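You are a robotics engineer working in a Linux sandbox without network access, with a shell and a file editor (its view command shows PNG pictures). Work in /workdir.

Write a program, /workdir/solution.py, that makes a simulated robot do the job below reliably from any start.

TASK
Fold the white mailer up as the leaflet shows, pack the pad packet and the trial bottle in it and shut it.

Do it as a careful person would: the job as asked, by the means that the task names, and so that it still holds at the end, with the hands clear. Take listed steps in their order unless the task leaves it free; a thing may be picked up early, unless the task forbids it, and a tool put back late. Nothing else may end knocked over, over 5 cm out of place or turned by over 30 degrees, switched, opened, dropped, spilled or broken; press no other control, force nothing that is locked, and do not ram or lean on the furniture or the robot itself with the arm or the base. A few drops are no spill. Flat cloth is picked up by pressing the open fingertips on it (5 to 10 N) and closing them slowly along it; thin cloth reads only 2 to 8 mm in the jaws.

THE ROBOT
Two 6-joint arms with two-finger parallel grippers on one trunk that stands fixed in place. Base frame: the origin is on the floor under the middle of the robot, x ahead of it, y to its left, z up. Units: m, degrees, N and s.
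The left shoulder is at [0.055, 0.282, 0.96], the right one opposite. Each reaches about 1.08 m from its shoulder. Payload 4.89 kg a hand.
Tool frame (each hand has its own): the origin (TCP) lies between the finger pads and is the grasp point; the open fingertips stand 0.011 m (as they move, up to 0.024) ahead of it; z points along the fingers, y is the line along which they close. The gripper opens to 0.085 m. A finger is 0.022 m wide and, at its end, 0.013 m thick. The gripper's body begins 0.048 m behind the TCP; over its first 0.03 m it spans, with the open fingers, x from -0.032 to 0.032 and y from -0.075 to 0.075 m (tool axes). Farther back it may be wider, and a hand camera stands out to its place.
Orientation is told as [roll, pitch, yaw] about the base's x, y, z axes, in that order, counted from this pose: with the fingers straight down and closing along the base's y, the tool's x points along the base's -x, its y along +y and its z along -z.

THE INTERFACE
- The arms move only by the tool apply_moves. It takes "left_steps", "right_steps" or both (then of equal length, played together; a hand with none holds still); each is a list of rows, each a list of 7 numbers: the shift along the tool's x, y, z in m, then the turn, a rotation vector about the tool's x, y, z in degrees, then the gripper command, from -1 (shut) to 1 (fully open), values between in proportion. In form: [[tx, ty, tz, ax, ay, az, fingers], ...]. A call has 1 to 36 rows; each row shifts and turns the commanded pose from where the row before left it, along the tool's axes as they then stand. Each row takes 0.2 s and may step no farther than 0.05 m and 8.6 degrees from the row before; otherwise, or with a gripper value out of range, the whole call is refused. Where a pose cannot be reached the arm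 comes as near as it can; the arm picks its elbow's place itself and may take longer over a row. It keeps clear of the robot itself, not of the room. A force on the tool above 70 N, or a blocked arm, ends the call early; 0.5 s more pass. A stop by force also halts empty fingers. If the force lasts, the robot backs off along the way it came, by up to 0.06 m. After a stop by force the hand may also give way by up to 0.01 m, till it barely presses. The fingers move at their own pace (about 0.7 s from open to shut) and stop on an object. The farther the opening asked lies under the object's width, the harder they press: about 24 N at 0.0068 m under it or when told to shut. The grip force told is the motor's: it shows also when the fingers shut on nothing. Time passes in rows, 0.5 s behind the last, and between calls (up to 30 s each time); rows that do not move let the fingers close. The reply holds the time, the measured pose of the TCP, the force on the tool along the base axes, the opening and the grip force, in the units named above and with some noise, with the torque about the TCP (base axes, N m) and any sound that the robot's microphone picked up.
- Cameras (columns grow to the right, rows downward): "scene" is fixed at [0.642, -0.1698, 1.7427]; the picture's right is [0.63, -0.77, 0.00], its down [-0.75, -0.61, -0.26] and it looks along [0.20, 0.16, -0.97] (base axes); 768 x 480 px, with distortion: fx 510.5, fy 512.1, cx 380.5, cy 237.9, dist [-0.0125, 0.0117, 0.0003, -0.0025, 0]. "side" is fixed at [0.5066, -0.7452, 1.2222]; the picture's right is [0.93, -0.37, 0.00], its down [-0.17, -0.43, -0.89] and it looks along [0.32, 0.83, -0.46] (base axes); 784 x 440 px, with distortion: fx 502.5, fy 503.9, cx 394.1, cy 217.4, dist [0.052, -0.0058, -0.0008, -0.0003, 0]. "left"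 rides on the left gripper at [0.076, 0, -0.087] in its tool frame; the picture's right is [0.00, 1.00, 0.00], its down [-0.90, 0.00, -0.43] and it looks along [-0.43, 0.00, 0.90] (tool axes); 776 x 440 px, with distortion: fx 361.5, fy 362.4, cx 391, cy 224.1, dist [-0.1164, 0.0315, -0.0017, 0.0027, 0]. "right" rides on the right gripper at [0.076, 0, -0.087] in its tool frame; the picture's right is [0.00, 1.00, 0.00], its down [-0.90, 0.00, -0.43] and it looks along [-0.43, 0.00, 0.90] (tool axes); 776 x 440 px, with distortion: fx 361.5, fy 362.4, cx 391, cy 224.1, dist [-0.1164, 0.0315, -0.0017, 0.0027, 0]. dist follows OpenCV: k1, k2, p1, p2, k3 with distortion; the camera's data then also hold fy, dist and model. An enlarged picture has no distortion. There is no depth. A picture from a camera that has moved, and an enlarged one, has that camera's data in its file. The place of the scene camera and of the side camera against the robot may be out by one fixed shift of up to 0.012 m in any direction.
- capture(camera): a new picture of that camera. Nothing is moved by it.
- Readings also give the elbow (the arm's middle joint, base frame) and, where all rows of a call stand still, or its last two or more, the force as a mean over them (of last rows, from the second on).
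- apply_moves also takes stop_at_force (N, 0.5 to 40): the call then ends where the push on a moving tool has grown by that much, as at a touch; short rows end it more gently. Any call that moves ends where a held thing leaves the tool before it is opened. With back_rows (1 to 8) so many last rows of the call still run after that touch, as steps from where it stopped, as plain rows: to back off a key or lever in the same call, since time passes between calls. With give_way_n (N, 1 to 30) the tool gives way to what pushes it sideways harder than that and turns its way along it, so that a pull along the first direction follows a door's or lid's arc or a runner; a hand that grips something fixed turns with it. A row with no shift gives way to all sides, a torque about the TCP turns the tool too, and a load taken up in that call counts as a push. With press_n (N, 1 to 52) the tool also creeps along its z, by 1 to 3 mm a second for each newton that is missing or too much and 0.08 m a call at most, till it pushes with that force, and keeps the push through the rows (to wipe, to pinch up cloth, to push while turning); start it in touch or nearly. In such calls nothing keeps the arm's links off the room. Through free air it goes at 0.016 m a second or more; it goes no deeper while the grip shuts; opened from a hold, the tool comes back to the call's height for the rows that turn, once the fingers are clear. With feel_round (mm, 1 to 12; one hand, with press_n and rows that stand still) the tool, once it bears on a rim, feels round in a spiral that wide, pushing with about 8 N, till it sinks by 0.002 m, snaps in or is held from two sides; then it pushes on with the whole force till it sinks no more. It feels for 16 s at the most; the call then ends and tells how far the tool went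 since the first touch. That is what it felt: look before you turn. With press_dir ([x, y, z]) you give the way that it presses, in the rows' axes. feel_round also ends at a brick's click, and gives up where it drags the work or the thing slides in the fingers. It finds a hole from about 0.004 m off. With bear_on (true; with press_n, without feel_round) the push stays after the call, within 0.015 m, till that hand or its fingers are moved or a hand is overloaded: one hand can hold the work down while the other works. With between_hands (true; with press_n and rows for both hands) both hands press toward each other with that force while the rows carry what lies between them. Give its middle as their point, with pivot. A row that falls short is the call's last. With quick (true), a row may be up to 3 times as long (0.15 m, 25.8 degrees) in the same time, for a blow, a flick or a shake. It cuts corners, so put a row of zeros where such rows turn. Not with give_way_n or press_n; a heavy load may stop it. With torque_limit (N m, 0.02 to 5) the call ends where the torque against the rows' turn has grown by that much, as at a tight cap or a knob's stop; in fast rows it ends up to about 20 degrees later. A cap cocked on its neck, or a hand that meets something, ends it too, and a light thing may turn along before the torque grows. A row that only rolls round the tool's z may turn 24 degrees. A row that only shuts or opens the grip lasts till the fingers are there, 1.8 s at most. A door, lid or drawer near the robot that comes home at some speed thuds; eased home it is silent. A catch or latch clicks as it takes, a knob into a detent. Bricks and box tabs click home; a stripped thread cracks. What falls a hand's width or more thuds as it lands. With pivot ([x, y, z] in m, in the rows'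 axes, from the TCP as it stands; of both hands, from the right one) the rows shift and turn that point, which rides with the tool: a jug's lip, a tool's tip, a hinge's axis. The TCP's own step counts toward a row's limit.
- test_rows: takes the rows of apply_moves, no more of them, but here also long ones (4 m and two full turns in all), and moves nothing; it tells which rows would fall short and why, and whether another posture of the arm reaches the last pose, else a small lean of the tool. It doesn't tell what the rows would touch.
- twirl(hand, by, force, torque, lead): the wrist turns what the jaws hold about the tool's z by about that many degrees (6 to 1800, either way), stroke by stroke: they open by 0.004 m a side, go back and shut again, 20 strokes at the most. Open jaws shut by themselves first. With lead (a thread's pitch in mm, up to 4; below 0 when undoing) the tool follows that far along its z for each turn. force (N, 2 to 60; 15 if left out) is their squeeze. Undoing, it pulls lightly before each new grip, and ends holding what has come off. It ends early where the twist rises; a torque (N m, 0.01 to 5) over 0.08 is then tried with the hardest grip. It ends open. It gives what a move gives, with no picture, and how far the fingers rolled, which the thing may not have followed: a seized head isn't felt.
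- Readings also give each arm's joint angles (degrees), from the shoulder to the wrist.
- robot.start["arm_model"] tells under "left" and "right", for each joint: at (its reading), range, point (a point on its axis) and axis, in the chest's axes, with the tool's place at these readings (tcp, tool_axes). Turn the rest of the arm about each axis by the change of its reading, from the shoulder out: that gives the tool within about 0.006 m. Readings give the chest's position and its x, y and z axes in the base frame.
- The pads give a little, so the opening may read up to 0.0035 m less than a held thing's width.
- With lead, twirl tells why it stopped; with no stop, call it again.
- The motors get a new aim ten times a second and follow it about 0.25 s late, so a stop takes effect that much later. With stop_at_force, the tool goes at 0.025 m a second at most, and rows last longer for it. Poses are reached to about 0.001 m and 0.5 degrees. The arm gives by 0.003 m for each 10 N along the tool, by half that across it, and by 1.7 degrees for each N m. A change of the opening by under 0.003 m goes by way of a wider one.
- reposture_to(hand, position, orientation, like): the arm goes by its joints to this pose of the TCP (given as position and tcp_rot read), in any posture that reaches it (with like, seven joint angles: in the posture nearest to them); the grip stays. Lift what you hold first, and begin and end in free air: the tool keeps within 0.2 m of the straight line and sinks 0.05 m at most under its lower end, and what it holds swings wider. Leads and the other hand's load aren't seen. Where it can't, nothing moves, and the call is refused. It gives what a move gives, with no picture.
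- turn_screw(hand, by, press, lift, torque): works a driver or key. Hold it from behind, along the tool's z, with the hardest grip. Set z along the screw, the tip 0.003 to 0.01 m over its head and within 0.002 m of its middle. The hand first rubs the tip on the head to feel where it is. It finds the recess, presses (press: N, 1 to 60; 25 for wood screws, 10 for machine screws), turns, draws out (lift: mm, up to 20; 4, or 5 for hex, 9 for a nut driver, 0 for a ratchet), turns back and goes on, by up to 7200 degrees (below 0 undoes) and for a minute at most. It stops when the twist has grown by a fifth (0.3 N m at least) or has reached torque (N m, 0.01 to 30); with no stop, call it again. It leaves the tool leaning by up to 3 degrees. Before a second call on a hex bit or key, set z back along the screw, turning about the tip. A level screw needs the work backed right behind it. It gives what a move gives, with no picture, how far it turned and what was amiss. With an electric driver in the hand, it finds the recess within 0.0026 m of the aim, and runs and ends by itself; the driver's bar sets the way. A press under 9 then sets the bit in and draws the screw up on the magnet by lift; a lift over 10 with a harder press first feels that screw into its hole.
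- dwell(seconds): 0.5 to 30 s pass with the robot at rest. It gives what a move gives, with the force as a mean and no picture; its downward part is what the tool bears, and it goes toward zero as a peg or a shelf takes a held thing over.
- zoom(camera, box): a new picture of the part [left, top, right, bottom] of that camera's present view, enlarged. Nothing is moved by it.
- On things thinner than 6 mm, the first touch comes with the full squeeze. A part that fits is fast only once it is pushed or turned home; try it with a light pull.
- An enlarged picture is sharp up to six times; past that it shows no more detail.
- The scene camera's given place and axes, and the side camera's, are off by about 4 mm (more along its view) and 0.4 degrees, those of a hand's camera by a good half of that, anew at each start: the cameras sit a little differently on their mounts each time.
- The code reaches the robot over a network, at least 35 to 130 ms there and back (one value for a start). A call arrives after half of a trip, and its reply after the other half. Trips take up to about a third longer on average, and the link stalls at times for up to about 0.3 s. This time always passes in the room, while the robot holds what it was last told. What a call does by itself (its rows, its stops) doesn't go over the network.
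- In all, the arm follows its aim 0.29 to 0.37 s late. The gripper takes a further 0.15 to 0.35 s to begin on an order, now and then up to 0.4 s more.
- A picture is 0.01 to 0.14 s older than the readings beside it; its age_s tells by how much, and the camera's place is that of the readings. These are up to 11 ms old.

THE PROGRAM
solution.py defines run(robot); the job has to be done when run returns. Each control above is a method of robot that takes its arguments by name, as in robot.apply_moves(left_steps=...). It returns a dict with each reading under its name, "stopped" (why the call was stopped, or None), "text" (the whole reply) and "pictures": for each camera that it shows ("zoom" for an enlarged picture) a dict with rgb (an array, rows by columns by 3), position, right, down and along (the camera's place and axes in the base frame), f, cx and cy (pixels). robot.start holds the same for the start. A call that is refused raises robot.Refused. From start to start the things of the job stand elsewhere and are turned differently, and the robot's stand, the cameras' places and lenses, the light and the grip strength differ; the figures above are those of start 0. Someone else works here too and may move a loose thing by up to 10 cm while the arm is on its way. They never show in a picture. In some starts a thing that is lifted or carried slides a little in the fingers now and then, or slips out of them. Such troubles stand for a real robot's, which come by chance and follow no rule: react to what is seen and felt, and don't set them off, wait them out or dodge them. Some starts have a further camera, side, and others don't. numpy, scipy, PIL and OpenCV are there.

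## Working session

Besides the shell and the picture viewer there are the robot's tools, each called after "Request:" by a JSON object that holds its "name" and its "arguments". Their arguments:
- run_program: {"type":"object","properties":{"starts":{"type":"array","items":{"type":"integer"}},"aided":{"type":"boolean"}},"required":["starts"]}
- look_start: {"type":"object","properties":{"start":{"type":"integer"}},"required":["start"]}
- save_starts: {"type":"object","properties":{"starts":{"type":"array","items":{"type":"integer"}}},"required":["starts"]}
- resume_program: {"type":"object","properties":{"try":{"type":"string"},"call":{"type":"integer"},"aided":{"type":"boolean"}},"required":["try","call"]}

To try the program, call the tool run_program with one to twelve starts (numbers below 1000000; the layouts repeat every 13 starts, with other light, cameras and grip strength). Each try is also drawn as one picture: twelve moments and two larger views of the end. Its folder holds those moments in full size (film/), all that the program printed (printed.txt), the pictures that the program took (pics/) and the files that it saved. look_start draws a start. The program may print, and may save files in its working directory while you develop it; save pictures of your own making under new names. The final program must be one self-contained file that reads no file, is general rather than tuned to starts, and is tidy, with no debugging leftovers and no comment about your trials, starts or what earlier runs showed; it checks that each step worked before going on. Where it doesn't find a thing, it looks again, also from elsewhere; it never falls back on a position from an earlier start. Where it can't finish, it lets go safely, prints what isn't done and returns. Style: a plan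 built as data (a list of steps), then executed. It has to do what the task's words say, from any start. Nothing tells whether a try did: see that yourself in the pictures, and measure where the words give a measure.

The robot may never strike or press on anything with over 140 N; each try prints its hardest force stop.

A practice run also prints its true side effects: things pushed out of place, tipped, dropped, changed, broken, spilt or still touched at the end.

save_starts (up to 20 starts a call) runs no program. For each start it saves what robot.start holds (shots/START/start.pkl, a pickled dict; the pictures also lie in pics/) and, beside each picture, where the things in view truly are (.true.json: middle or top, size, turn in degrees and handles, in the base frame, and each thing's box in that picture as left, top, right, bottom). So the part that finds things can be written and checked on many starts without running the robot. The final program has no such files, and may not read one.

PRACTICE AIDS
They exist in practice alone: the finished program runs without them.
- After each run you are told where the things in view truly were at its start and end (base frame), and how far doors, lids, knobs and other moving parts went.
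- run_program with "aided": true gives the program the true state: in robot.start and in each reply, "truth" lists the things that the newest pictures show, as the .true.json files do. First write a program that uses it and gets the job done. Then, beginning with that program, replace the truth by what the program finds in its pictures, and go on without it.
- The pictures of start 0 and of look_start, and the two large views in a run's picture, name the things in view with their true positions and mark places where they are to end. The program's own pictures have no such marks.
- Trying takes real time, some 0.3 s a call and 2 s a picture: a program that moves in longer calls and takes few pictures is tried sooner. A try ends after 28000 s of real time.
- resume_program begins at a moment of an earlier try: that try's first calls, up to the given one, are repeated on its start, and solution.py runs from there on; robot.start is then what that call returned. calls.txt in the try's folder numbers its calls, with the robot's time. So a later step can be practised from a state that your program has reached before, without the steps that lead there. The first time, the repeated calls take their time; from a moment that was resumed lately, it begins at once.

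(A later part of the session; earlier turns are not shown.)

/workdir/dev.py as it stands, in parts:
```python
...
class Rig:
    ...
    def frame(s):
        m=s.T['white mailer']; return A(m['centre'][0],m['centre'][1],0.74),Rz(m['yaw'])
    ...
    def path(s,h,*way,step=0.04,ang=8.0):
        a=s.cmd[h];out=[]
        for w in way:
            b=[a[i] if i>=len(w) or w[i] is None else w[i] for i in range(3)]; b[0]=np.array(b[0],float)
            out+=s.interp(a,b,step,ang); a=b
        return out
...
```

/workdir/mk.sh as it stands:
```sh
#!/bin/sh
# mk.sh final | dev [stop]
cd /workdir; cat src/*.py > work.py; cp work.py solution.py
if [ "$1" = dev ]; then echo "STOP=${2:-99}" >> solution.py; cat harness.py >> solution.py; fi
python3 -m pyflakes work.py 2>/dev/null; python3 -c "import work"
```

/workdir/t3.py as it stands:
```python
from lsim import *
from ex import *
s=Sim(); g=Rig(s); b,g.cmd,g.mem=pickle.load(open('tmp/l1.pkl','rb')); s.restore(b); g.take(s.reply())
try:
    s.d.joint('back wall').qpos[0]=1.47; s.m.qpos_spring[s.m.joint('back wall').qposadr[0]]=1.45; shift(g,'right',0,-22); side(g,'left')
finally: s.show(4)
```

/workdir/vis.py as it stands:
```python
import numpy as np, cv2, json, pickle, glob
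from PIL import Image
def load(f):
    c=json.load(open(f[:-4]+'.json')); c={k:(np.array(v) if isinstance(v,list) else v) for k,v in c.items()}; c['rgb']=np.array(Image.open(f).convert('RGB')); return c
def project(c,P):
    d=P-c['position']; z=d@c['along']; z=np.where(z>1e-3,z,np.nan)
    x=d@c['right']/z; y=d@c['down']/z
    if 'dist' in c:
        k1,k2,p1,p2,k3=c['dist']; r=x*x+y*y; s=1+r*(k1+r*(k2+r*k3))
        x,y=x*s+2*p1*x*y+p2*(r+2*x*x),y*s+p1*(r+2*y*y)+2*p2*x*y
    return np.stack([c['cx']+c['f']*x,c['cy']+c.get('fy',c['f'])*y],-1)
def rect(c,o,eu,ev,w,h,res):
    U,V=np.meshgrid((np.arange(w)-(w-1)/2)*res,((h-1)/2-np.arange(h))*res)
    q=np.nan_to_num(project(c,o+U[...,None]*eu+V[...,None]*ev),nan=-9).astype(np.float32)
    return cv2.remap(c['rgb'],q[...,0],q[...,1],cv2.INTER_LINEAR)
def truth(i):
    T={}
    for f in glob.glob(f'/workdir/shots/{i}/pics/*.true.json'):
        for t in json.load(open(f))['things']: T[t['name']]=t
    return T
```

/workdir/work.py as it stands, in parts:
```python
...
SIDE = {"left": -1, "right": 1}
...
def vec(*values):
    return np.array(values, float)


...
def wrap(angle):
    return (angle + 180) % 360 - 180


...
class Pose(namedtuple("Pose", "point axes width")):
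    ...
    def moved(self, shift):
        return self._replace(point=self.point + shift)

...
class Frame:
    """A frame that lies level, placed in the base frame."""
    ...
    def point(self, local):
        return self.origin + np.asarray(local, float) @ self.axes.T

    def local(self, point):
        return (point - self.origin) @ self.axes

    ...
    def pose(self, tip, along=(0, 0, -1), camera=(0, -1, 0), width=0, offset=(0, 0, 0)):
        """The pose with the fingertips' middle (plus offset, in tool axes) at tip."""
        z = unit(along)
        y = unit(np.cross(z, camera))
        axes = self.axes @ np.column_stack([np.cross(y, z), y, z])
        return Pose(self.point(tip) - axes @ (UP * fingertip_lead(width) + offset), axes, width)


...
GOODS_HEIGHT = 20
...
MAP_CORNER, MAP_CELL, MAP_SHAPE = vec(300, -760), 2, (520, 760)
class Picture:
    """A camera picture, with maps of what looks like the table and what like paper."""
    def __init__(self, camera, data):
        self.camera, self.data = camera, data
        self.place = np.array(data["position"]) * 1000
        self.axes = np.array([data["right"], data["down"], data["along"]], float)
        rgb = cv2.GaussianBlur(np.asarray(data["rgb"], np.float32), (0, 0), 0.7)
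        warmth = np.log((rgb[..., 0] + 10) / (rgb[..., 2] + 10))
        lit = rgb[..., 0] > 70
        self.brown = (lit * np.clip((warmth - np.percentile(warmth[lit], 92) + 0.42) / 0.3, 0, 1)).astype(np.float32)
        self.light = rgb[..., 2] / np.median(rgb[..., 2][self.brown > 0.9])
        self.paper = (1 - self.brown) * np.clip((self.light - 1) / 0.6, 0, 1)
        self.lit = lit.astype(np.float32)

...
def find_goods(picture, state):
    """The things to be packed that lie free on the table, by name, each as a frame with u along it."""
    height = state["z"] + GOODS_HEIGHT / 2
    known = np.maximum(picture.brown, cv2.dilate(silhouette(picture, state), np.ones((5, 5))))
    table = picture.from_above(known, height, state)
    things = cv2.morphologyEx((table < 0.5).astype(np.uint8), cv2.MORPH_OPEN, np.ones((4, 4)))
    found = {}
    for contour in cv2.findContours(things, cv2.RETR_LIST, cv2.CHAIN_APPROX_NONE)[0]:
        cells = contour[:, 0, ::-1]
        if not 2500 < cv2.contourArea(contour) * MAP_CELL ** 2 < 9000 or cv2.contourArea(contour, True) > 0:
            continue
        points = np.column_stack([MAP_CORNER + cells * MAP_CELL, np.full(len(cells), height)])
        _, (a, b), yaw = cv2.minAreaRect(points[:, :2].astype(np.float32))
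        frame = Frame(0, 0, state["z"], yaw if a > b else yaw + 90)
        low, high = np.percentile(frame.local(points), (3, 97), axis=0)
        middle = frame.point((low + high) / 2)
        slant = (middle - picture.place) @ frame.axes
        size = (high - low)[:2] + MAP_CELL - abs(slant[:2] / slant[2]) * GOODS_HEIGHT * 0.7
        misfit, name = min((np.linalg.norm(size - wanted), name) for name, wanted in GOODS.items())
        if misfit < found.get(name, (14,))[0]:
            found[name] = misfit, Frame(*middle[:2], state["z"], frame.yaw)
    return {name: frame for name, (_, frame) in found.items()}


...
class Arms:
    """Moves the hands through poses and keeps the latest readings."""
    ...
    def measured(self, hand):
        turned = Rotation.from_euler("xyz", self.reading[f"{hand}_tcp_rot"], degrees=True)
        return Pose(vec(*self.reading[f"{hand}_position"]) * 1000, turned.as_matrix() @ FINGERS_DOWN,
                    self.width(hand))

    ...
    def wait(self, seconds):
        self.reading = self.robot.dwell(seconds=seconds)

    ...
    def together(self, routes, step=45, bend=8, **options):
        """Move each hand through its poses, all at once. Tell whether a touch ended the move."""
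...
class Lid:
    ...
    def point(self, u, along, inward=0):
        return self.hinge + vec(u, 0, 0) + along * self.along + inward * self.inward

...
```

Request:
{"name": "run_program", "arguments": {"starts": [0,10,5], "aided": true}}

```text
start 0: the program ran to its end; ended at 147 s after 104 calls; force stops 0; side effects: mailer front is still touched; picture: runs/044_start0/film.png
truly, at the start (base frame, m): white mailer middle [0.729, -0.036, 0.741], turned -55.0 degrees; pad packet middle [0.857, 0.331, 0.749], turned 96.0 degrees; white mailer inside top [0.732, -0.034, 0.742], turned -55.0 degrees; trial bottle middle [0.777, -0.314, 0.75], turned 146.0 degrees; white mailer left inner wall middle [0.623, 0.117, 0.741], turned to -0.0 degrees (shut 90.0, open 0.0); white mailer left wall top middle [0.642, 0.089, 0.741], turned to -0.0 degrees (shut 90.0, open 0.0); white mailer right front ear middle [0.721, -0.172, 0.741], turned to -0.0 degrees (shut 90.0, open 0.0); white mailer left outer wall middle [0.662, 0.061, 0.741], turned to -0.0 degrees (shut 90.0, open 0.0); white mailer left back ear middle [0.737, 0.1, 0.741], turned to 0.0 degrees (shut 90.0, open 0.0); white mailer front wall middle [0.659, -0.085, 0.741], turned to 0.0 degrees (shut 90.0, open 0.0); white mailer left lid wing middle [0.811, 0.145, 0.741], turned to 0.0 degrees (shut 90.0, open 0.0); white mailer left front ear middle [0.599, 0.004, 0.741], turned to -0.0 degrees (shut 90.0, open 0.0); white mailer right outer wall middle [0.796, -0.133, 0.741], turned to -0.0 degrees (shut 90.0, open 0.0); white mailer right wall top middle [0.816, -0.161, 0.741], turned to 0.0 degrees (shut 90.0, open 0.0); white mailer right inner wall middle [0.835, -0.189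, 0.741], turned to 0.0 degrees (shut 90.0, open 0.0); white mailer back wall middle [0.799, 0.013, 0.741], turned to -0.0 degrees (shut 90.0, open 0.0)
truly, at the end (base frame, m): white mailer middle [0.658, 0.0, 0.741], turned -90.0 degrees; pad packet middle [0.856, 0.379, 0.749], turned 180.0 degrees; white mailer inside top [0.662, 0.0, 0.742], turned -90.0 degrees; trial bottle middle [0.773, -0.379, 0.75], turned 179.0 degrees; white mailer right front ear middle [0.605, -0.107, 0.771], turned to 0.4 degrees (shut 90.0, open 0.0); white mailer front wall middle [0.605, 0.0, 0.773], turned to 89.8 degrees (shut 90.0, open 0.0); white mailer right outer wall middle [0.659, -0.118, 0.741], turned to 0.5 degrees (shut 90.0, open 0.0); white mailer right wall top middle [0.659, -0.152, 0.742], turned to 0.6 degrees (shut 90.0, open 0.0); white mailer right back ear middle [0.725, -0.106, 0.769], turned to 0.2 degrees (shut 90.0, open 0.0); white mailer back wall middle [0.725, 0.001, 0.77], turned to 65.3 degrees (shut 90.0, open 0.0); white mailer right inner wall middle [0.659, -0.186, 0.742], turned to 0.0 degrees (shut 90.0, open 0.0); white mailer right lid wing middle [0.761, -0.101, 0.847], turned to 0.4 degrees (shut 90.0, open 0.0); white mailer left front ear middle [0.604, 0.107, 0.771], turned to 0.4 degrees (shut 90.0, open 0.0); white mailer lid middle [0.761, 0.001, 0.847], turned to -0.3 degrees (shut 90.0, open 0.0); white mailer left lid wing middle [0.76, 0.102, 0.847], turned to 0.2 degrees (shut 90.0, open 0.0); white mailer left outer wall middle [0.658, 0.118, 0.741], turned to 0.5 degrees (shut 90.0, open 0.0)
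truly, parts that move: white mailer left inner wall turns from 90 (shut) to 0 (open) degrees: -0 at the start, -0 to -0 on the way, 0 at the end; white mailer left wall top turns from 90 (shut) to 0 (open) degrees: -0 at the start, -0 to -0 on the way, -0 at the end; white mailer right front ear turns from 90 (shut) to 0 (open) degrees: -0 at the start, -0 to 0.4 on the way, 0.4 at the end; white mailer left outer wall turns from 90 (shut) to 0 (open) degrees: -0 at the start, -0 to 0.7 on the way, 0.5 at the end; white mailer left back ear turns from 90 (shut) to 0 (open) degrees: 0 at the start, 0 to 0.1 on the way, 0.1 at the end; white mailer front wall turns from 90 (shut) to 0 (open) degrees: 0 at the start, -63.9 to 89.8 on the way, 89.8 at the end; white mailer left lid wing turns from 90 (shut) to 0 (open) degrees: 0 at the start, 0 to 0.2 on the way, 0.2 at the end; white mailer left front ear turns from 90 (shut) to 0 (open) degrees: -0 at the start, -0 to 0.4 on the way, 0.4 at the end
== 0 find the blank and the table's edge  call 1 t=1 real=1 drift [0.  0.  0.1] [ 0.  0. -0.] w 85.3 85.3
   fit #5 q=0.00 [  0.   0. 740.   0.] {} err [-729.   36.   55.] tilt 0 | 
   fit #5 q=0.76 [726.5 -38.9 743.4 -55.3] {} err [ 1.  -3.7 -0.3] tilt 0 | 
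== 1 calibrate the cameras  call 6 t=8 real=12 drift [ 0.  -0.6 -1.9] [-0.5 -0.2  1. ] w 85.3 85.3
   fit #10 q=0.70 [729.1 -38.  743.4 -55.2] {} err [ 1.7 -1.1 -0.2] tilt 0 | 
   fit #23 q=0.88 [729.  -36.4 740.2 -55.3] {} err [ 0.3 -0.2 -0.3] tilt 0 | 
== 2 put the pad packet out of the way  call 24 t=32 real=42 drift [ 0.   2.3 -3.7] [-1.1  1.1 -0.2] w 85.1 85.3
   saw scene pad packet [859.3 331.9] [ 0.7 -2.4] -0.3
   saw scene trial bottle [ 779.5 -312.4] [-1.2 -2.8] 0.3
   saw left pad packet [861.8 332.2] [ 0.7 -4.9] -0.3
   saw scene pad packet [858. 380.] [-2. -1.] 0.0
   saw scene trial bottle [ 779.5 -312.3] [-1.1 -2.8] 0.3
== 3 put the trial bottle out of the way  call 46 t=60 real=70 drift [ 0.3  0.1 -2.4] [0.2 0.6 0.5] w 85.3 85.3
   saw scene pad packet [858. 380.] [-2. -1.] 0.0
   saw scene trial bottle [ 779.4 -312.5] [-1.2 -2.6] 0.3
   saw right trial bottle [ 781.6 -313.9] [-3.7 -2.7] -0.2
   saw scene pad packet [858. 380.] [-2. -1.] 0.0
   saw scene trial bottle [ 775. -378.] [-2. -1.] 1.0
== 4 lay the blank ready and grasp its front wall  call 68 t=86 real=96 drift [ 0.1 -0.9 -3.3] [ 1.2 -0.2  0.6] w 85.3 85.2
   fit #72 q=0.89 [728.6 -36.4 740.2 -55.2] {} err [ 0.1 -0.5 -0.2] tilt 0 | 
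   force 74 [-4.2  1.  16. ] [-2.7 -0.2 10.7]
   fit #80 q=0.08 [721.3 -28.9 740.2 -57.3] {} err [44.5 32.5 25.7] tilt 0 | 
   fit #80 q=0.89 [670.2  -9.3 740.2 -82.9] {} err [0.3 0.2 0.1] tilt 0 | 
   force 82 [-3.9  1.4 15.2] [-1.7 -1.5  9.4]
   force 83 [-0.1  0.4 15.9] [ 5.  -2.   9.3]
   fit #88 q=0.89 [657.3  -1.5 740.2 -89.4] {} err [ 0.5  0.3 -0.4] tilt 0 | 
== 5 raise the front and back walls  call 92 t=118 real=137 drift [ 0.5  0.1 -3.5] [0.6 0.6 0.6] w 85.1 1.9
   fit #104 q=0.65 [658.9   0.2 740.2 -89.7] {'back wall': 65} err [-0.2  0.9  0.3] tilt 0 | Bw=65 Fw=90
END Bw=65 Fw=90 {'pad packet': array([-377.7,  199.1,    8.8]), 'trial bottle': array([379.8, 112. ,   9.8])}

start 10: the program ran to its end; ended at 37 s after 32 calls; force stops 0; side effects: none; picture: runs/044_start10/film.png
truly, at the start (base frame, m): white mailer middle [0.854, -0.095, 0.741], turned 80.0 degrees; pad packet middle [0.965, 0.397, 0.749], turned 86.0 degrees; white mailer inside top [0.85, -0.094, 0.742], turned 80.0 degrees; trial bottle middle [0.8, -0.43, 0.75], turned 179.0 degrees; white mailer left lid wing middle [0.669, -0.166, 0.741], turned to 0.0 degrees (shut 90.0, open 0.0); white mailer left back ear middle [0.753, -0.186, 0.741], turned to 0.0 degrees (shut 90.0, open 0.0); white mailer left inner wall middle [0.822, -0.278, 0.741], turned to 0.0 degrees (shut 90.0, open 0.0); white mailer left wall top middle [0.828, -0.245, 0.741], turned to 0.0 degrees (shut 90.0, open 0.0); white mailer tuck flap middle [0.607, -0.052, 0.741], turned to -0.0 degrees (shut 90.0, open 0.0); white mailer left outer wall middle [0.834, -0.211, 0.741], turned to -0.0 degrees (shut 90.0, open 0.0); white mailer lid middle [0.687, -0.066, 0.741], turned to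 -0.0 degrees (shut 90.0, open 0.0)
truly, at the end (base frame, m): white mailer middle [0.854, -0.095, 0.741], turned 80.0 degrees; pad packet middle [0.965, 0.397, 0.749], turned 86.0 degrees; white mailer inside top [0.85, -0.094, 0.742], turned 80.0 degrees; trial bottle middle [0.8, -0.43, 0.75], turned 179.0 degrees
truly, parts that move: white mailer left lid wing turns from 90 (shut) to 0 (open) degrees: 0 at the start, 0 to 0 on the way, 0 at the end; white mailer left back ear turns from 90 (shut) to 0 (open) degrees: 0 at the start, 0 to 0 on the way, 0 at the end; white mailer left inner wall turns from 90 (shut) to 0 (open) degrees: 0 at the start, 0 to 0 on the way, -0 at the end; white mailer left wall top turns from 90 (shut) to 0 (open) degrees: 0 at the start, 0 to 0 on the way, -0 at the end; white mailer tuck flap turns from 90 (shut) to 0 (open) degrees: -0 at the start, -0 to -0 on the way, -0 at the end; white mailer left outer wall turns from 90 (shut) to 0 (open) degrees: -0 at the start, -0 to -0 on the way, 0 at the end; white mailer lid turns from 90 (shut) to 0 (open) degrees: -0 at the start, -0 to -0 on the way, 0 at the end; white mailer back wall turns from 90 (shut) to 0 (open) degrees: -0 at the start, -0 to -0 on the way, -0 at the end
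== 0 find the blank and the table's edge  call 1 t=1 real=1 drift [-0.2  0.2  0. ] [0.1 0.1 0.1] w 85.3 85.3
   fit #5 q=0.00 [  0.   0. 740.   0.] {} err [-854.   95.  -80.] tilt 0 | 
   fit #5 q=0.75 [852.6 -96.4 743.1  80.2] {} err [-1.7  1.2  0.2] tilt 0 | 
== 1 calibrate the cameras  call 6 t=8 real=11 drift [-0.   1.2  0. ] [ 0.8  0.3 -0.2] w 85.3 85.3
   fit #10 q=0.73 [853.5 -95.2 743.1  80.3] {} err [-0.3  0.5  0.3] tilt 0 | 
   fit #23 q=0.88 [853.8 -94.8 740.2  80.3] {} err [0.1 0.2 0.3] tilt 0 | 
== 2 put the pad packet out of the way  call 24 t=33 real=41 drift [-0.2 -1.  -1.9] [ 0.4 -0.1 -1.2] w 85.5 85.3
   saw scene pad packet [965.9 397.8] [ 0.8 -0.9] 0.4
   saw scene trial bottle [ 802. -429.] [-2. -1.] 1.0
FAILED RuntimeError('UNREACH left row 11 [ 964.3  397.8 1005.8] [-7.3 73.   2.  71.8 89.2 79.1] e=0.081')
Traceback (most recent call last):
  File "solution.py", line 1224, in run
    try: step(job,*args)
         ~~~~^^^^^^^^^^^
  File "solution.py", line 844, in put_aside
    hand, grasp = self.pick(name)
                  ~~~~~~~~~^^^^^^
  File "solution.py", line 797, in pick
    arms.move(hand, self.risen(hand), grasp.raised(235).opened(FULL_OPENING),
    ~~~~~~~~~^^^^^^^^^^^^^^^^^^^^^^^^^^^^^^^^^^^^^^^^^^^^^^^^^^^^^^^^^^^^^^^^
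  File "solution.py", line 460, in move
    return self.together({hand: poses}, **options)
           ~~~~~~~~~~~~~^^^^^^^^^^^^^^^^^^^^^^^^^^
  File "solution.py", line 472, in together
    stop = self.send({hand: path[first:first + ROWS_PER_CALL] for hand, path in paths.items()}, options)
  File "solution.py", line 1202, in checked
    if e>0.004: raise RuntimeError('UNREACH %s row %d %s %s e=%.3f'%(h,j,b.point,q,e))
                ^^^^^^^^^^^^^^^^^^^^^^^^^^^^^^^^^^^^^^^^^^^^^^^^^^^^^^^^^^^^^^^^^^^^^^
RuntimeError: UNREACH left row 11 [ 964.3  397.8 1005.8] [-7.3 73.   2.  71.8 89.2 79.1] e=0.081

start 5: the program ran to its end; ended at 71 s after 67 calls; force stops 0; side effects: none; picture: runs/044_start5/film.png
truly, at the start (base frame, m): white mailer middle [0.802, -0.09, 0.741], turned 42.0 degrees; pad packet middle [0.775, 0.238, 0.749], turned -36.0 degrees; white mailer inside top [0.799, -0.087, 0.742], turned 42.0 degrees; trial bottle middle [0.985, -0.239, 0.75], turned -35.0 degrees; white mailer tuck flap middle [0.635, 0.098, 0.741], turned to -0.0 degrees (shut 90.0, open 0.0); white mailer right lid wing middle [0.764, 0.105, 0.741], turned to 0.0 degrees (shut 90.0, open 0.0); white mailer lid middle [0.689, 0.037, 0.741], turned to -0.0 degrees (shut 90.0, open 0.0); white mailer left inner wall middle [0.663, -0.213, 0.741], turned to -0.0 degrees (shut 90.0, open 0.0); white mailer left wall top middle [0.688, -0.191, 0.741], turned to -0.0 degrees (shut 90.0, open 0.0); white mailer left front ear middle [0.778, -0.223, 0.741], turned to -0.0 degrees (shut 90.0, open 0.0); white mailer right back ear middle [0.826, 0.044, 0.741], turned to 0.0 degrees (shut 90.0, open 0.0); white mailer left outer wall middle [0.714, -0.168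, 0.741], turned to -0.0 degrees (shut 90.0, open 0.0); white mailer left lid wing middle [0.613, -0.03, 0.741], turned to 0.0 degrees (shut 90.0, open 0.0); white mailer back wall middle [0.745, -0.026, 0.741], turned to -0.0 degrees (shut 90.0, open 0.0); white mailer left back ear middle [0.666, -0.098, 0.741], turned to 0.0 degrees (shut 90.0, open 0.0)
truly, at the end (base frame, m): white mailer middle [0.802, -0.09, 0.741], turned 42.0 degrees; pad packet middle [0.775, 0.238, 0.749], turned -36.0 degrees; white mailer inside top [0.799, -0.087, 0.742], turned 42.0 degrees; trial bottle middle [0.985, -0.239, 0.75], turned -35.0 degrees; white mailer left inner wall middle [0.663, -0.213, 0.741], turned to 0.0 degrees (shut 90.0, open 0.0)
truly, parts that move: white mailer tuck flap turns from 90 (shut) to 0 (open) degrees: -0 at the start, -0 to -0 on the way, 0 at the end; white mailer right lid wing turns from 90 (shut) to 0 (open) degrees: 0 at the start, 0 to 0 on the way, 0 at the end; white mailer lid turns from 90 (shut) to 0 (open) degrees: -0 at the start, -0 to -0 on the way, -0 at the end; white mailer left inner wall turns from 90 (shut) to 0 (open) degrees: -0 at the start, -0 to -0 on the way, 0 at the end; white mailer left wall top turns from 90 (shut) to 0 (open) degrees: -0 at the start, -0 to -0 on the way, 0 at the end; white mailer left front ear turns from 90 (shut) to 0 (open) degrees: -0 at the start, -0 to -0 on the way, 0 at the end; white mailer right back ear turns from 90 (shut) to 0 (open) degrees: 0 at the start, 0 to 0 on the way, 0 at the end; white mailer left outer wall turns from 90 (shut) to 0 (open) degrees: -0 at the start, -0 to -0 on the way, 0 at the end
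== 0 find the blank and the table's edge  call 1 t=1 real=1 drift [ 0.1  0.  -0. ] [0. 0. 0.] w 85.0 85.4
   fit #5 q=0.00 [  0.   0. 740.   0.] {} err [-802.   90.  -42.] tilt 0 | 
   fit #5 q=0.76 [801.9 -89.1 739.2  41.6] {} err [ 0.5  0.8 -0.4] tilt 0 | 
== 1 calibrate the cameras  call 6 t=8 real=11 drift [ 0.8 -0.9 -0.7] [ 2.1  2.1 -1.8] w 85.0 85.4
   fit #10 q=0.61 [800.5 -89.7 739.2  41.6] {} err [-0.9  1.2 -0.4] tilt 0 | 
   fit #23 q=0.86 [801.1 -89.7 740.2  41.7] {} err [-0.4  0.8 -0.3] tilt 0 | 
== 2 put the pad packet out of the way  call 24 t=32 real=41 drift [ 0.7  0.2 -2.2] [-2.3  1.9 -0.9] w 85.4 85.4
   saw scene trial bottle [ 986.3 -237. ] [-0.1  2.4] 0.3
   saw scene pad packet [778.6 237.6] [3.2 1.8] -0.3
   saw scene trial bottle [ 986.3 -237. ] [-0.1  2.4] 0.3
   saw scene pad packet [778.8 237.7] [3.3 1.9] 2.3
   saw scene trial bottle [ 986.4 -236.9] [-0.1  2.5] 0.3
   saw scene pad packet [778.7 237.6] [3.2 1.8] -0.3
   saw scene trial bottle [ 986.3 -236.9] [-0.1  2.4] 0.3
   saw scene pad packet [778.7 237.6] [3.2 1.8] 0.5
   saw scene trial bottle [ 986.4 -237. ] [-0.   2.4] 0.3
   saw scene pad packet [778.8 237.7] [3.3 1.9] 2.3
   saw scene trial bottle [ 986.2 -236.9] [-0.2  2.4] 0.0
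   saw scene pad packet [778.8 237.7] [3.3 1.9] 2.3
FAILED Trouble('the pad packet is not grasped')
Traceback (most recent call last):
  File "solution.py", line 1224, in run
    try: step(job,*args)
         ~~~~^^^^^^^^^^^
  File "solution.py", line 844, in put_aside
    hand, grasp = self.pick(name)
                  ~~~~~~~~~^^^^^^
  File "solution.py", line 816, in pick
    raise Trouble(f"the {name} is not grasped")
<run_path>.Trouble: the pad packet is not grasped
```

```bash
cd /workdir && ls runs/044_start5/pics | grep png | tr '\n' ' '; ls runs/044_start0/pics | grep png | tr '\n' ' '; python3 - <<'E'
from PIL import Image
import glob
f5=sorted(glob.glob('runs/044_start5/pics/*left.png')); f0=sorted(glob.glob('runs/044_start0/pics/*left.png')); r0=sorted(glob.glob('runs/044_start0/pics/*right.png'))
fs=[f5[7],f0[7],r0[9],f0[-1]]; print(fs)
W=Image.new('RGB',(1552,880))
for i,f in enumerate(fs): W.paste(Image.open(f),(i%2*776,i//2*440))
W.save('tmp/m.png')
E
```

```text
000_left.png 000_right.png 000_scene.png 000_side.png 003_scene.png 004_left.png 005_right.png 009_scene.png 010_left.png 011_right.png 017_left.png 018_right.png 021_left.png 022_right.png 024_left.png 025_right.png 026_scene.png 029_scene.png 030_left.png 031_right.png 032_scene.png 034_left.png 037_scene.png 038_left.png 039_right.png 040_scene.png 042_left.png 045_scene.png 046_left.png 047_right.png 048_scene.png 050_left.png 053_scene.png 054_left.png 055_right.png 056_scene.png 058_left.png 061_scene.png 062_left.png 063_right.png 064_scene.png 066_left.png 069_scene.png 070_left.png 071_right.png 072_scene.png 073_scene.png 074_left.png 075_right.png 000_left.png 000_right.png 000_scene.png 000_side.png 003_scene.png 004_left.png 005_right.png 009_scene.png 010_left.png 011_right.png 017_left.png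 018_right.png 021_left.png 022_right.png 024_left.png 025_right.png 026_scene.png 029_scene.png 030_left.png 031_right.png 032_scene.png 034_left.png 049_scene.png 050_left.png 051_right.png 052_scene.png 055_scene.png 056_left.png 057_right.png 058_scene.png 060_right.png 074_scene.png 075_left.png 076_right.png 077_scene.png 080_scene.png 081_left.png 082_right.png 089_scene.png 090_left.png 091_right.png 098_scene.png 099_left.png 100_right.png 119_scene.png 120_left.png ['runs/044_start5/pics/034_left.png', 'runs/044_start0/pics/034_left.png', 'runs/044_start0/pics/060_right.png', 'runs/044_start0/pics/120_left.png']
```

View /workdir/tmp/m.png

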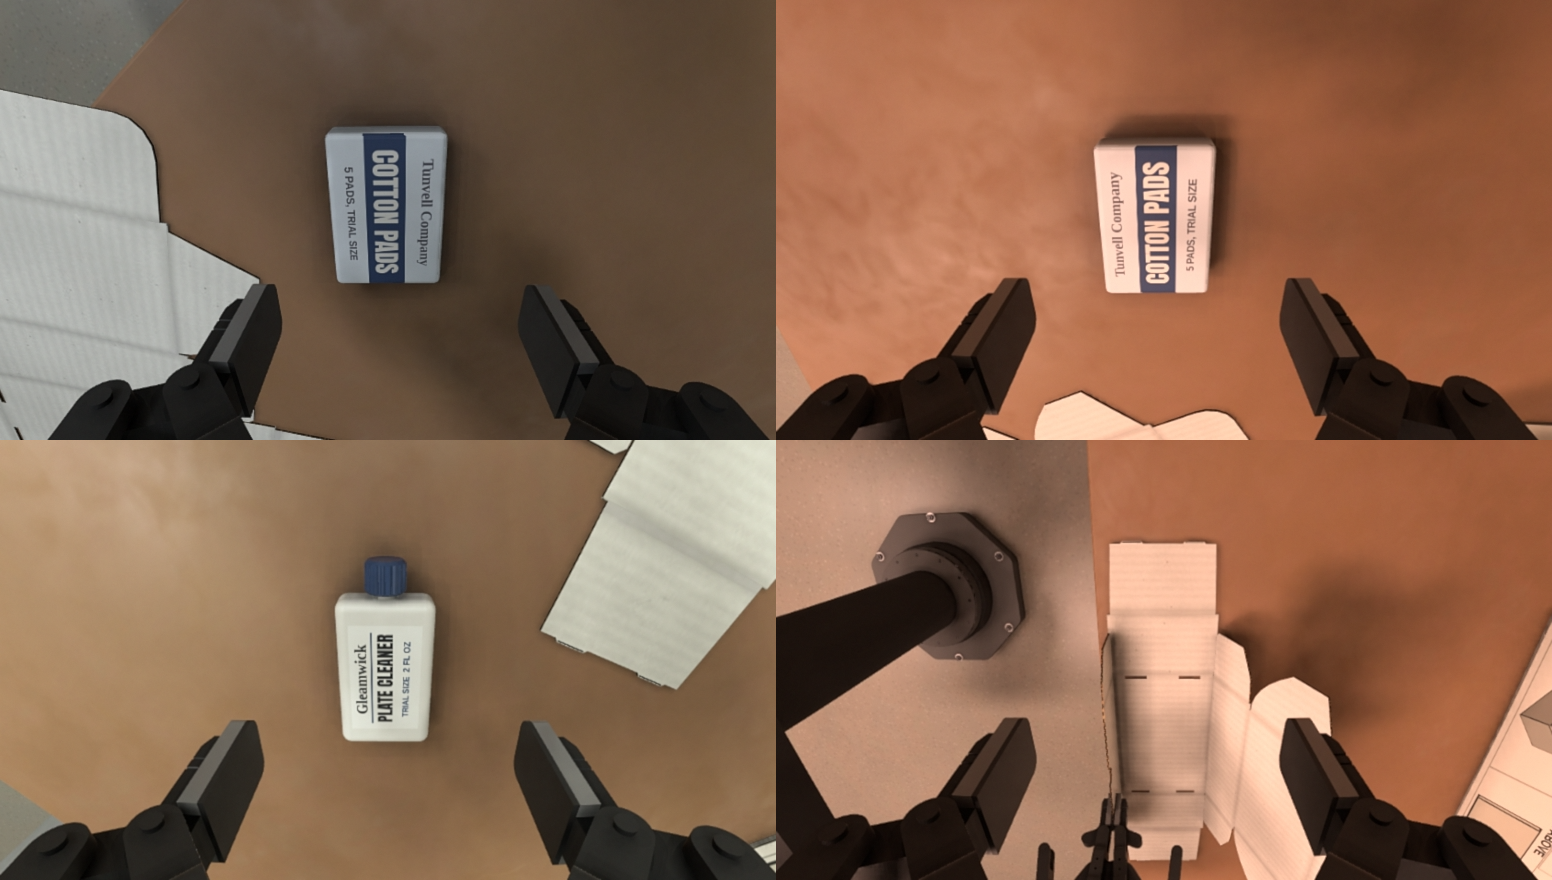

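```bash
cd /workdir && python3 - <<'E'
s=open('src/b_vision.py').read()
s=s.replace('''        warmth = np.log((rgb[..., 0] + 10) / (rgb[..., 2] + 10))
        lit = rgb[..., 0] > 70
        self.brown = (lit * np.clip((warmth - np.percentile(warmth[lit], 92) + 0.42) / 0.3, 0, 1)).astype(np.float32)
''','''        warmth = np.log((rgb[..., 0] + 2) / (rgb[..., 2] + 2))
        lit = rgb[..., 0] > 60
        brown = np.clip((warmth - np.percentile(warmth[lit], 92) + 0.5) / 0.3, 0, 1)
        self.brown = (brown * (rgb[..., 0] > 35)).astype(np.float32)
''')
a=s.index("        low, high = np.percentile"); b=s.index("        misfit, name = min(")
s=s[:a]+'''        bounds = np.percentile(frame.local(points), (3, 97), axis=0)
        sight = bounds - frame.local(picture.place)
        bounds += vec(1, -1)[:, None] * (abs(sight / sight[:, 2:]) * GOODS_HEIGHT * 0.35 - MAP_CELL / 2)
        middle, size = frame.point(bounds.mean(0)), (bounds[1] - bounds[0])[:2]
'''+s[b:]
open('src/b_vision.py','w').write(s)
E
./mk.sh final; cat > tmp/t5.py <<'E'
import sys,time; sys.path.insert(0,'/workdir')
from work import *
import vis,pickle,glob,json
np.set_printoptions(suppress=True,precision=1)
for run,f,name,tr in(('044_start5','034_left','pad packet',(775,238,-36)),('044_start0','034_left','pad packet',(857,331,96)),('044_start0','060_right','trial bottle',(777,-314,146))):
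    n=int(run.split('start')[1]); m=vis.truth(n)['white mailer']; s=dict(x=m['centre'][0]*1000,y=m['centre'][1]*1000,z=740,yaw=m['yaw'])
    S=[pickle.load(open(x,'rb')) for x in glob.glob('states2/2_*')]; s=min(S,key=lambda t:abs(t[2]['state']['x']-s['x']))[2]['state']
    p=Picture(f[4:],vis.load(f'runs/{run}/pics/{f}.png')); g=find_goods(p,s)[name]
    print(Frame(tr[0],tr[1],740,tr[2]).local(g.origin),wrap(2*(g.yaw-tr[2]))/2, [round(s[(f[4:],i)],2) for i in range(6)])
E
python3 tmp/t5.py; python3 tmp/t3.py 0 33 | cut -c1-250 | awk 'NR%2==1{printf "%s\n", substr($0,1,60)} NR%2==0{print}' | sed 's/pad packet/P/g;s/trial bottle/B/g;s/  */ /g' | paste - - 
cat > solution.py <<'E'
import sys; sys.path.insert(0,'/workdir')
from work import *
np.set_printoptions(suppress=True,precision=1)
def run(robot):
    a=Arms(robot); F=Frame(660,0,740,-90); rng=np.random.default_rng(1)
    E=lambda:np.r_[a.measured('left').point-a.aim['left'].point,a.measured('right').point-a.aim['right'].point]
    for i in range(8):
        P={h:F.pose(vec(SIDE[h]*230,0,150)+rng.uniform(-70,70,3),camera=(SIDE[h]*rng.uniform(0,2),-1,0)) for h in SIDE}
        a.together({h:[P[h]] for h in SIDE}); print('big  ',E()); a.wait(1); print('wait ',E())
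        for k in range(3):
            d=rng.uniform(-1,1,3)*(3,10,30)[k]; a.together({h:[a.aim[h].moved(d)] for h in SIDE},step=8); print('small',E(),np.linalg.norm(d).round())
E
```

```text
[0.9 2.5 0.2] 0.4623222351074219 [np.float64(-2.12), np.float64(-3.15), np.float64(-2.3), np.float64(-0.34), np.float64(-0.15), np.float64(-0.12)]
[ 1.9 -3.3  0.2] -0.28940677642822266 [np.float64(4.18), np.float64(-0.06), np.float64(1.24), np.float64(0.01), np.float64(0.1), np.float64(-0.02)]
[-1.8 -2.5  0.2] 0.3099365234375 [np.float64(1.25), np.float64(-0.03), np.float64(5.15), np.float64(-0.23), np.float64(-0.04), np.float64(-0.04)]
0 [1.7 7.1 1. ] [-2.2 -2.7 -0.4] z 742.7 q 0.86 t 1.1 0.9 0.	 scene P [-2.3 -0.3] -0.3; scene B [-0.2 0.7] 0.3; left P [-1.8 0.2] 0.1; right B [-1. 0.4] 0.3;
1 [ 4.5 10.2 1. ] [-2. -0.8 -0.2] z 739.4 q 0.87 t 1.1 1.1	 scene B [-1.3 -0.1] -2.0; scene P [-1.4 -1.9] 0.1; left P [-1. -1.6] -0.4; right B [-3. -1.4] -2.0;
2 [ -0.5 -10.2 0. ] [ 0. 0.5 -0.1] z 740.5 q 0.89 t 1.2 	 scene B [3.8 1.6] 0.7; left P [-2.6 -0.4] 0.2; right B [3.2 1.7] -0.1;
3 [18.7 2.9 0. ] [-0.6 -1.3 -0.4] z 742.2 q 0.91 t 0.9 0.8	 scene P [-2.1 1.1] 0.3; left P [-1.7 1.2] 0.3; left B [-2.1 -0.4] -0.0; right B [-1.7 -1.1] -0.0;
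4 [ 7.1 4.9 -1. ] [-2.2 -0.3 0.4] z 741.6 q 0.87 t 1.2 1.0	 scene P [-1.3 1.9] 1.0; scene B [-1. 1.6] -1.1; right P [-0.9 0.9] 1.0; right B [-2. 2.] -0.1;
5 [ 3.5 12.4 0. ] [ 1.4 1.3 -0.4] z 739.1 q 0.92 t 1.0 0.8	 scene B [0.3 4.2] 0.0; scene P [2.6 4. ] 0.5; left B [-0.4 3.4] -0.8; left P [2.2 4.4] 0.2;
6 [13.8 2.2 1. ] [ 0. -0.3 0.4] z 742.5 q 0.92 t 1.0 0.9	 scene B [0.2 3.3] 0.3; scene P [-0.7 -0.8] -0.0; left B [0.1 1.3] 0.3; left P [-0.5 -1.2] 0.8; right B [-0.2 3.8] 0.3;
7 [-0.1 3.5 0. ] [-0.9 -1.6 0.3] z 743.3 q 0.92 t 1.1 1.1	 scene P [0.9 0.4] 0.3; scene B [-0.7 -1.1] 0.5; left P [0.9 0.7] 0.4; right P [0.7 0.5] 0.9; right B [-0.2 -1.7] 0.3;
8 [ 0.5 5.8 -1. ] [-2. 1.3 -0.3] z 743.0 q 0.90 t 1.1 1.1	 scene P [-1.3 2.6] 0.5; scene B [-0.5 4. ] -0.7; left P [-1.5 2.6] 0.6; right P [-1.5 2.5] 0.6;
9 [-3.9 6.4 0. ] [-0.7 -1.6 -0.1] z 741.0 q 0.88 t 1.0 1.0	 scene B [1. 0.1] -1.0; scene P [0. 1.6] 0.3; left P [0.1 0.9] 0.3; right B [0.7 0.5] -1.0;
10 [17.3 2.2 1. ] [-1.7 -0.4 0.2] z 743.1 q 0.87 t 1.0 0.	 scene P [-0.6 -0.3] 0.8; scene B [ 0.3 -1.1] 1.0; left P [-0.8 1.6] 1.1; right B [-1.1 -2.4] 1.0;
11 [ 5.1 -8.4 -1. ] [ 0.3 -1.5 0.1] z 737.5 q 0.93 t 1.0 1.	 scene B [-1.7 0.3] 0.8; left P [ 1.1 -2.6] 0.2;
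12 [ 8.1 -7.9 -1. ] [-0. -1.7 -0.5] z 740.7 q 0.90 t 0.8 0.	 scene B [-0.8 1.7] 0.1; left P [ 0.5 -2.6] 0.2; right B [-0.9 1.7] 0.1;
13 [ 5.7 -12.9 1. ] [ 1. -0.4 -0.2] z 741.3 q 0.92 t 0.7	 scene P [ 1.1 -1.8] 0.0; scene B [-1.6 -4.3] 0.3; left P [ 0.8 -1.4] -0.1; right B [-1.8 -4.5] 0.3;
14 [4.5 6.2 1. ] [-2.6 -1. -0.2] z 741.7 q 0.88 t 1.1 0.7 0	 scene B [-1.4 -1.1] -2.0; scene P [-0.6 -1.4] -0.5; left P [-0.2 -1.5] -0.4;
15 [15.5 -2.2 0. ] [-0.2 0.4 -0.2] z 741.1 q 0.90 t 0.9 0.	 scene B [1.5 2.1] 0.7; scene P [-3.2 -0.7] -0.0; left P [-3. -0.3] 0.2; right B [1.6 1.9] -0.1;
16 [14.7 -9.1 0. ] [-0.6 0.8 -0.2] z 738.6 q 0.86 t 0.7 0.	 scene P [-1.7 -1.5] 0.5; scene B [-2.2 -1.2] 0.4; left P [-1.2 -1. ] 0.5; right B [-2.5 -2. ] 0.5;
17 [-0.9 -3.1 -1. ] [-2.3 -0.4 0.3] z 741.2 q 0.88 t 0.8 0.	 scene P [-1.3 0.8] 1.0; scene B [-1.8 1.1] -0.3; left P [-1.8 1.8] 1.0; right B [-2.2 1.3] -0.3;
18 [-0.5 -3.6 0. ] [-0.4 0.1 -0.3] z 739.0 q 0.91 t 0.6 0.	 scene B [-0. 2.4] -0.2; scene P [1.3 1.5] 0.5; left B [-0.9 1.4] -1.0; left P [0.9 2. ] 0.5; right B [-0.2 2.9] -0.5;
19 [ 5.8 -9.8 1. ] [ 1.1 -0.2 0.2] z 739.4 q 0.90 t 0.6 0.	 left P [-2. -1.9] 0.5; right B [0.5 3.9] 0.3;
20 [3.9 3.5 0. ] [-0.5 -0.4 0.4] z 739.2 q 0.89 t 0.6 0.5 0	 scene P [0. 1.4] 0.9; left P [-0.1 1.2] 0.9; right B [-1. -3.2] 0.0;
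21 [ 4.5 -11.2 -1. ] [-1. 0.2 -0.5] z 739.9 q 0.88 t 0.6	 scene P [2.1 1.1] -0.2; scene B [-0.9 1. ] -0.7; left P [1.7 1. ] 0.2; right B [-1.1 2.7] -0.0;
22 [-11.9 -5.6 0. ] [ 0.8 -0.4 -0.2] z 739.5 q 0.93 t 0.6	 scene B [2.4 0.8] -1.0; scene P [-0.5 3.3] 0.3; right P [-0. 2.9] 0.0;
23 [ 9.3 -2.8 1. ] [-0.1 -1.3 0.3] z 738.8 q 0.88 t 0.7 0.	 scene P [ 0.5 -1.9] -0.0; scene B [-1.7 -1.2] 1.0; left P [ 0.1 -1.2] -0.8;
24 [ 1.1 3.6 -1. ] [-1.4 -1.3 0.2] z 741.5 q 0.87 t 0.6 0.	 scene B [-0.5 -1. ] 0.1; scene P [-0.1 -0.6] 0.2; left P [ 0. -0.9] 0.2; right B [-1.1 -1.7] -0.4;
25 [ 4.1 4.1 -1. ] [-2.8 2. -0.3] z 744.1 q 0.87 t 0.7 0.	 scene B [-4.1 -0.5] -0.4; scene P [2.8 2.5] -0.2; right B [-5.1 -0.4] 0.1;
26 [-4. -2.5 -2. ] [-0.6 -0.7 -0.4] z 742.3 q 0.95 t 0.7 0.	 scene P [ 0.2 -1.7] -0.3; left P [ 0. -1.] -0.3; right B [ 0.1 -2.8] 0.3;
27 [ 4.5 -1.8 1. ] [-2.7 -2. -0.1] z 740.9 q 0.89 t 0.9 0.	 scene P [-0.6 -0.4] 0.6; left P [-0.2 -0.5] -0.4; right B [-0.8 -0.4] -2.0;
28 [11.5 9.8 0. ] [-0.2 0. -0.1] z 742.0 q 0.90 t 1.0 0.	 scene B [3.4 0.9] -0.5; scene P [-2.6 0.2] 0.2; left P [-1.7 -0.2] 0.6; right B [2.9 1. ] 0.7;
29 [ 2.7 10.9 0. ] [-1.4 -0.7 -0.3] z 740.8 q 0.85 t 0.9 1.	 scene P [-1.2 0.1] 0.1; left P [-1.1 0.5] 0.3; right B [-0.9 -1.7] -0.0;
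30 [ 3.1 4.9 -1. ] [-2.7 0.5 0.1] z 742.8 q 0.92 t 1.0 0.	 scene P [-0.3 0.8] 1.0; scene B [-3.4 -0. ] -0.3; left P [-0.8 1.1] 1.0; right P [-1.8 0.3] 1.0; right B [-3.8 -0.1] -0.6;
31 [15.5 8.4 0. ] [-1. 0.3 -0.2] z 743.8 q 0.88 t 0.7 0.	 scene B [-1.1 2.3] 0.0; scene P [0.4 1.3] 0.5; left P [0.2 1.1] 0.5; right B [-0.8 2.8] 0.3;
32 [-2.2 -1.8 1. ] [-2.1 -0.6 0.3] z 743.1 q 0.92 t 0.7 0.	 scene B [-1.6 1.9] 0.3; left P [ 1.2 -0.7] 0.5; right B [-2.2 2.6] 0.3;
```

Request:
{"name": "run_program", "arguments": {"starts": [5], "aided": true}}

```text
start 5: the program ran to its end; ended at 55 s after 40 calls; force stops 0; side effects: none; picture: runs/045_start5/film.png
truly, at the start (base frame, m): white mailer middle [0.802, -0.09, 0.741], turned 42.0 degrees; pad packet middle [0.775, 0.238, 0.749], turned -36.0 degrees; white mailer inside top [0.799, -0.087, 0.742], turned 42.0 degrees; trial bottle middle [0.985, -0.239, 0.75], turned -35.0 degrees; white mailer tuck flap middle [0.635, 0.098, 0.741], turned to -0.0 degrees (shut 90.0, open 0.0); white mailer right lid wing middle [0.764, 0.105, 0.741], turned to 0.0 degrees (shut 90.0, open 0.0); white mailer lid middle [0.689, 0.037, 0.741], turned to -0.0 degrees (shut 90.0, open 0.0); white mailer left inner wall middle [0.663, -0.213, 0.741], turned to -0.0 degrees (shut 90.0, open 0.0); white mailer left wall top middle [0.688, -0.191, 0.741], turned to -0.0 degrees (shut 90.0, open 0.0); white mailer left front ear middle [0.778, -0.223, 0.741], turned to -0.0 degrees (shut 90.0, open 0.0); white mailer right back ear middle [0.826, 0.044, 0.741], turned to 0.0 degrees (shut 90.0, open 0.0); white mailer left outer wall middle [0.714, -0.168, 0.741], turned to -0.0 degrees (shut 90.0, open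 0.0); white mailer left lid wing middle [0.613, -0.03, 0.741], turned to 0.0 degrees (shut 90.0, open 0.0); white mailer back wall middle [0.745, -0.026, 0.741], turned to -0.0 degrees (shut 90.0, open 0.0); white mailer left back ear middle [0.666, -0.098, 0.741], turned to 0.0 degrees (shut 90.0, open 0.0)
truly, at the end (base frame, m): white mailer middle [0.802, -0.09, 0.741], turned 42.0 degrees; pad packet middle [0.775, 0.238, 0.749], turned -36.0 degrees; white mailer inside top [0.799, -0.087, 0.742], turned 42.0 degrees; trial bottle middle [0.985, -0.239, 0.75], turned -35.0 degrees; white mailer left inner wall middle [0.663, -0.213, 0.741], turned to -0.0 degrees (shut 90.0, open 0.0); white mailer left wall top middle [0.688, -0.191, 0.741], turned to -0.0 degrees (shut 90.0, open 0.0); white mailer left outer wall middle [0.714, -0.168, 0.741], turned to -0.0 degrees (shut 90.0, open 0.0); white mailer left back ear middle [0.666, -0.098, 0.741], turned to 0.0 degrees (shut 90.0, open 0.0); white mailer left front ear middle [0.778, -0.223, 0.741], turned to -0.0 degrees (shut 90.0, open 0.0); white mailer left lid wing middle [0.613, -0.03, 0.741], turned to 0.0 degrees (shut 90.0, open 0.0); white mailer back wall middle [0.745, -0.026, 0.741], turned to -0.0 degrees (shut 90.0, open 0.0); white mailer front wall middle [0.858, -0.153, 0.741], turned to 0.0 degrees (shut 90.0, open 0.0); white mailer lid middle [0.689, 0.037, 0.741], turned to -0.0 degrees (shut 90.0, open 0.0); white mailer tuck flap middle [0.635, 0.098, 0.741], turned to -0.0 degrees (shut 90.0, open 0.0); white mailer right lid wing middle [0.764, 0.105, 0.741], turned to 0.0 degrees (shut 90.0, open 0.0); white mailer right back ear middle [0.826, 0.044, 0.741], turned to 0.0 degrees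 (shut 90.0, open 0.0)
truly, parts that move: white mailer tuck flap turns from 90 (shut) to 0 (open) degrees: -0 at the start, -0 to -0 on the way, -0 at the end; white mailer right lid wing turns from 90 (shut) to 0 (open) degrees: 0 at the start, 0 to 0 on the way, 0 at the end; white mailer lid turns from 90 (shut) to 0 (open) degrees: -0 at the start, -0 to -0 on the way, -0 at the end; white mailer left inner wall turns from 90 (shut) to 0 (open) degrees: -0 at the start, -0 to -0 on the way, -0 at the end; white mailer left wall top turns from 90 (shut) to 0 (open) degrees: -0 at the start, -0 to -0 on the way, -0 at the end; white mailer left front ear turns from 90 (shut) to 0 (open) degrees: -0 at the start, -0 to -0 on the way, -0 at the end; white mailer right back ear turns from 90 (shut) to 0 (open) degrees: 0 at the start, 0 to 0 on the way, 0 at the end; white mailer left outer wall turns from 90 (shut) to 0 (open) degrees: -0 at the start, -0 to -0 on the way, -0 at the end
big   [ 0.3 -0.7 -0.9  1.2  3.5 -1. ]
wait  [ 0.1 -0.7 -0.9  1.3  3.4 -1. ]
small [-0.6 -0.2 -0.6  1.4  2.5 -0.7] 3.0
small [ 0.3 -0.8 -0.3  2.3  2.2 -2.2] 7.0
small [ 0.7 -0.1  0.4  0.9  0.6 -0.2] 25.0
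big   [ 0.  -1.1 -1.6 -0.6  0.2 -0.5]
wait  [ 0.  -1.1 -1.4 -0.4 -0.2 -0.3]
small [-0.2 -0.6 -1.1 -0.3  0.6 -0.8] 2.0
small [ 1.2 -0.6 -0.5 -0.7 -0.3 -0.3] 12.0
small [-0.2  1.5  0.8  0.6  0.1  0.8] 29.0
big   [-0.4  1.3  0.5 -1.   0.7 -1.9]
wait  [-0.5  2.   1.2 -1.   1.  -1.8]
small [-0.6  0.8  0.3 -0.5  0.8 -1.8] 3.0
small [-0.6  0.7  0.5 -0.9  0.6 -0.5] 5.0
small [-0.   0.2 -0.6 -0.5  0.5 -0.6] 31.0
big   [ 1.5  0.6  0.8  0.7  0.9 -1.2]
wait  [ 1.6  0.4  0.8  0.5  0.6 -1.1]
small [ 1.5 -0.4  1.1  0.6  0.6 -0.4] 3.0
small [ 0.4 -0.1  1.2  0.4  1.1 -1. ] 9.0
small [ 1.1 -0.7 -1.1  0.2 -0.2 -0.4] 23.0
big   [-0.8 -2.6  1.  -0.7  0.5 -0.1]
wait  [-0.8 -2.6  1.  -0.7  0.6 -0.2]
small [-1.6 -2.3  2.1 -0.9  0.8 -0.1] 3.0
small [-0.3 -1.   0.7 -1.3  0.4  0.1] 10.0
small [ 0.2  0.1  0.4 -1.3  0.5 -1.1] 31.0
big   [-3.6 -0.7  2.7  0.4 -0.1  2.3]
wait  [-3.5 -0.6  2.6  0.5 -0.3  2.3]
small [-2.  -0.2  1.3  0.2 -1.   1.5] 3.0
small [ 0.2  0.1  0.8  0.1 -0.7  1.1] 9.0
small [ 0.2 -0.1  1.2 -0.4 -0.2 -0.2] 17.0
big   [ 1.3  0.4  3.2 -0.5 -0.7 -0.6]
wait  [ 1.5  1.1  3.1 -0.5 -0.6 -0.4]
small [ 1.8  0.7  2.6 -0.6 -0.3 -0.9] 3.0
small [ 2.   0.4  1.2 -0.8  0.  -0.3] 10.0
small [ 1.5  1.3  0.9 -1.3 -0.8 -0.3] 13.0
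big   [ 1.8  1.4  0.6 -0.8 -0.2 -0.9]
wait  [ 1.8  1.4  0.6 -1.1 -0.9 -1. ]
small [ 1.6  1.3 -0.1 -0.8 -0.8 -0.8] 2.0
small [ 1.   0.4 -0.8 -0.2  0.1 -1.4] 10.0
small [ 0.8  0.6 -0.5  0.8  0.2 -1.2] 29.0
```

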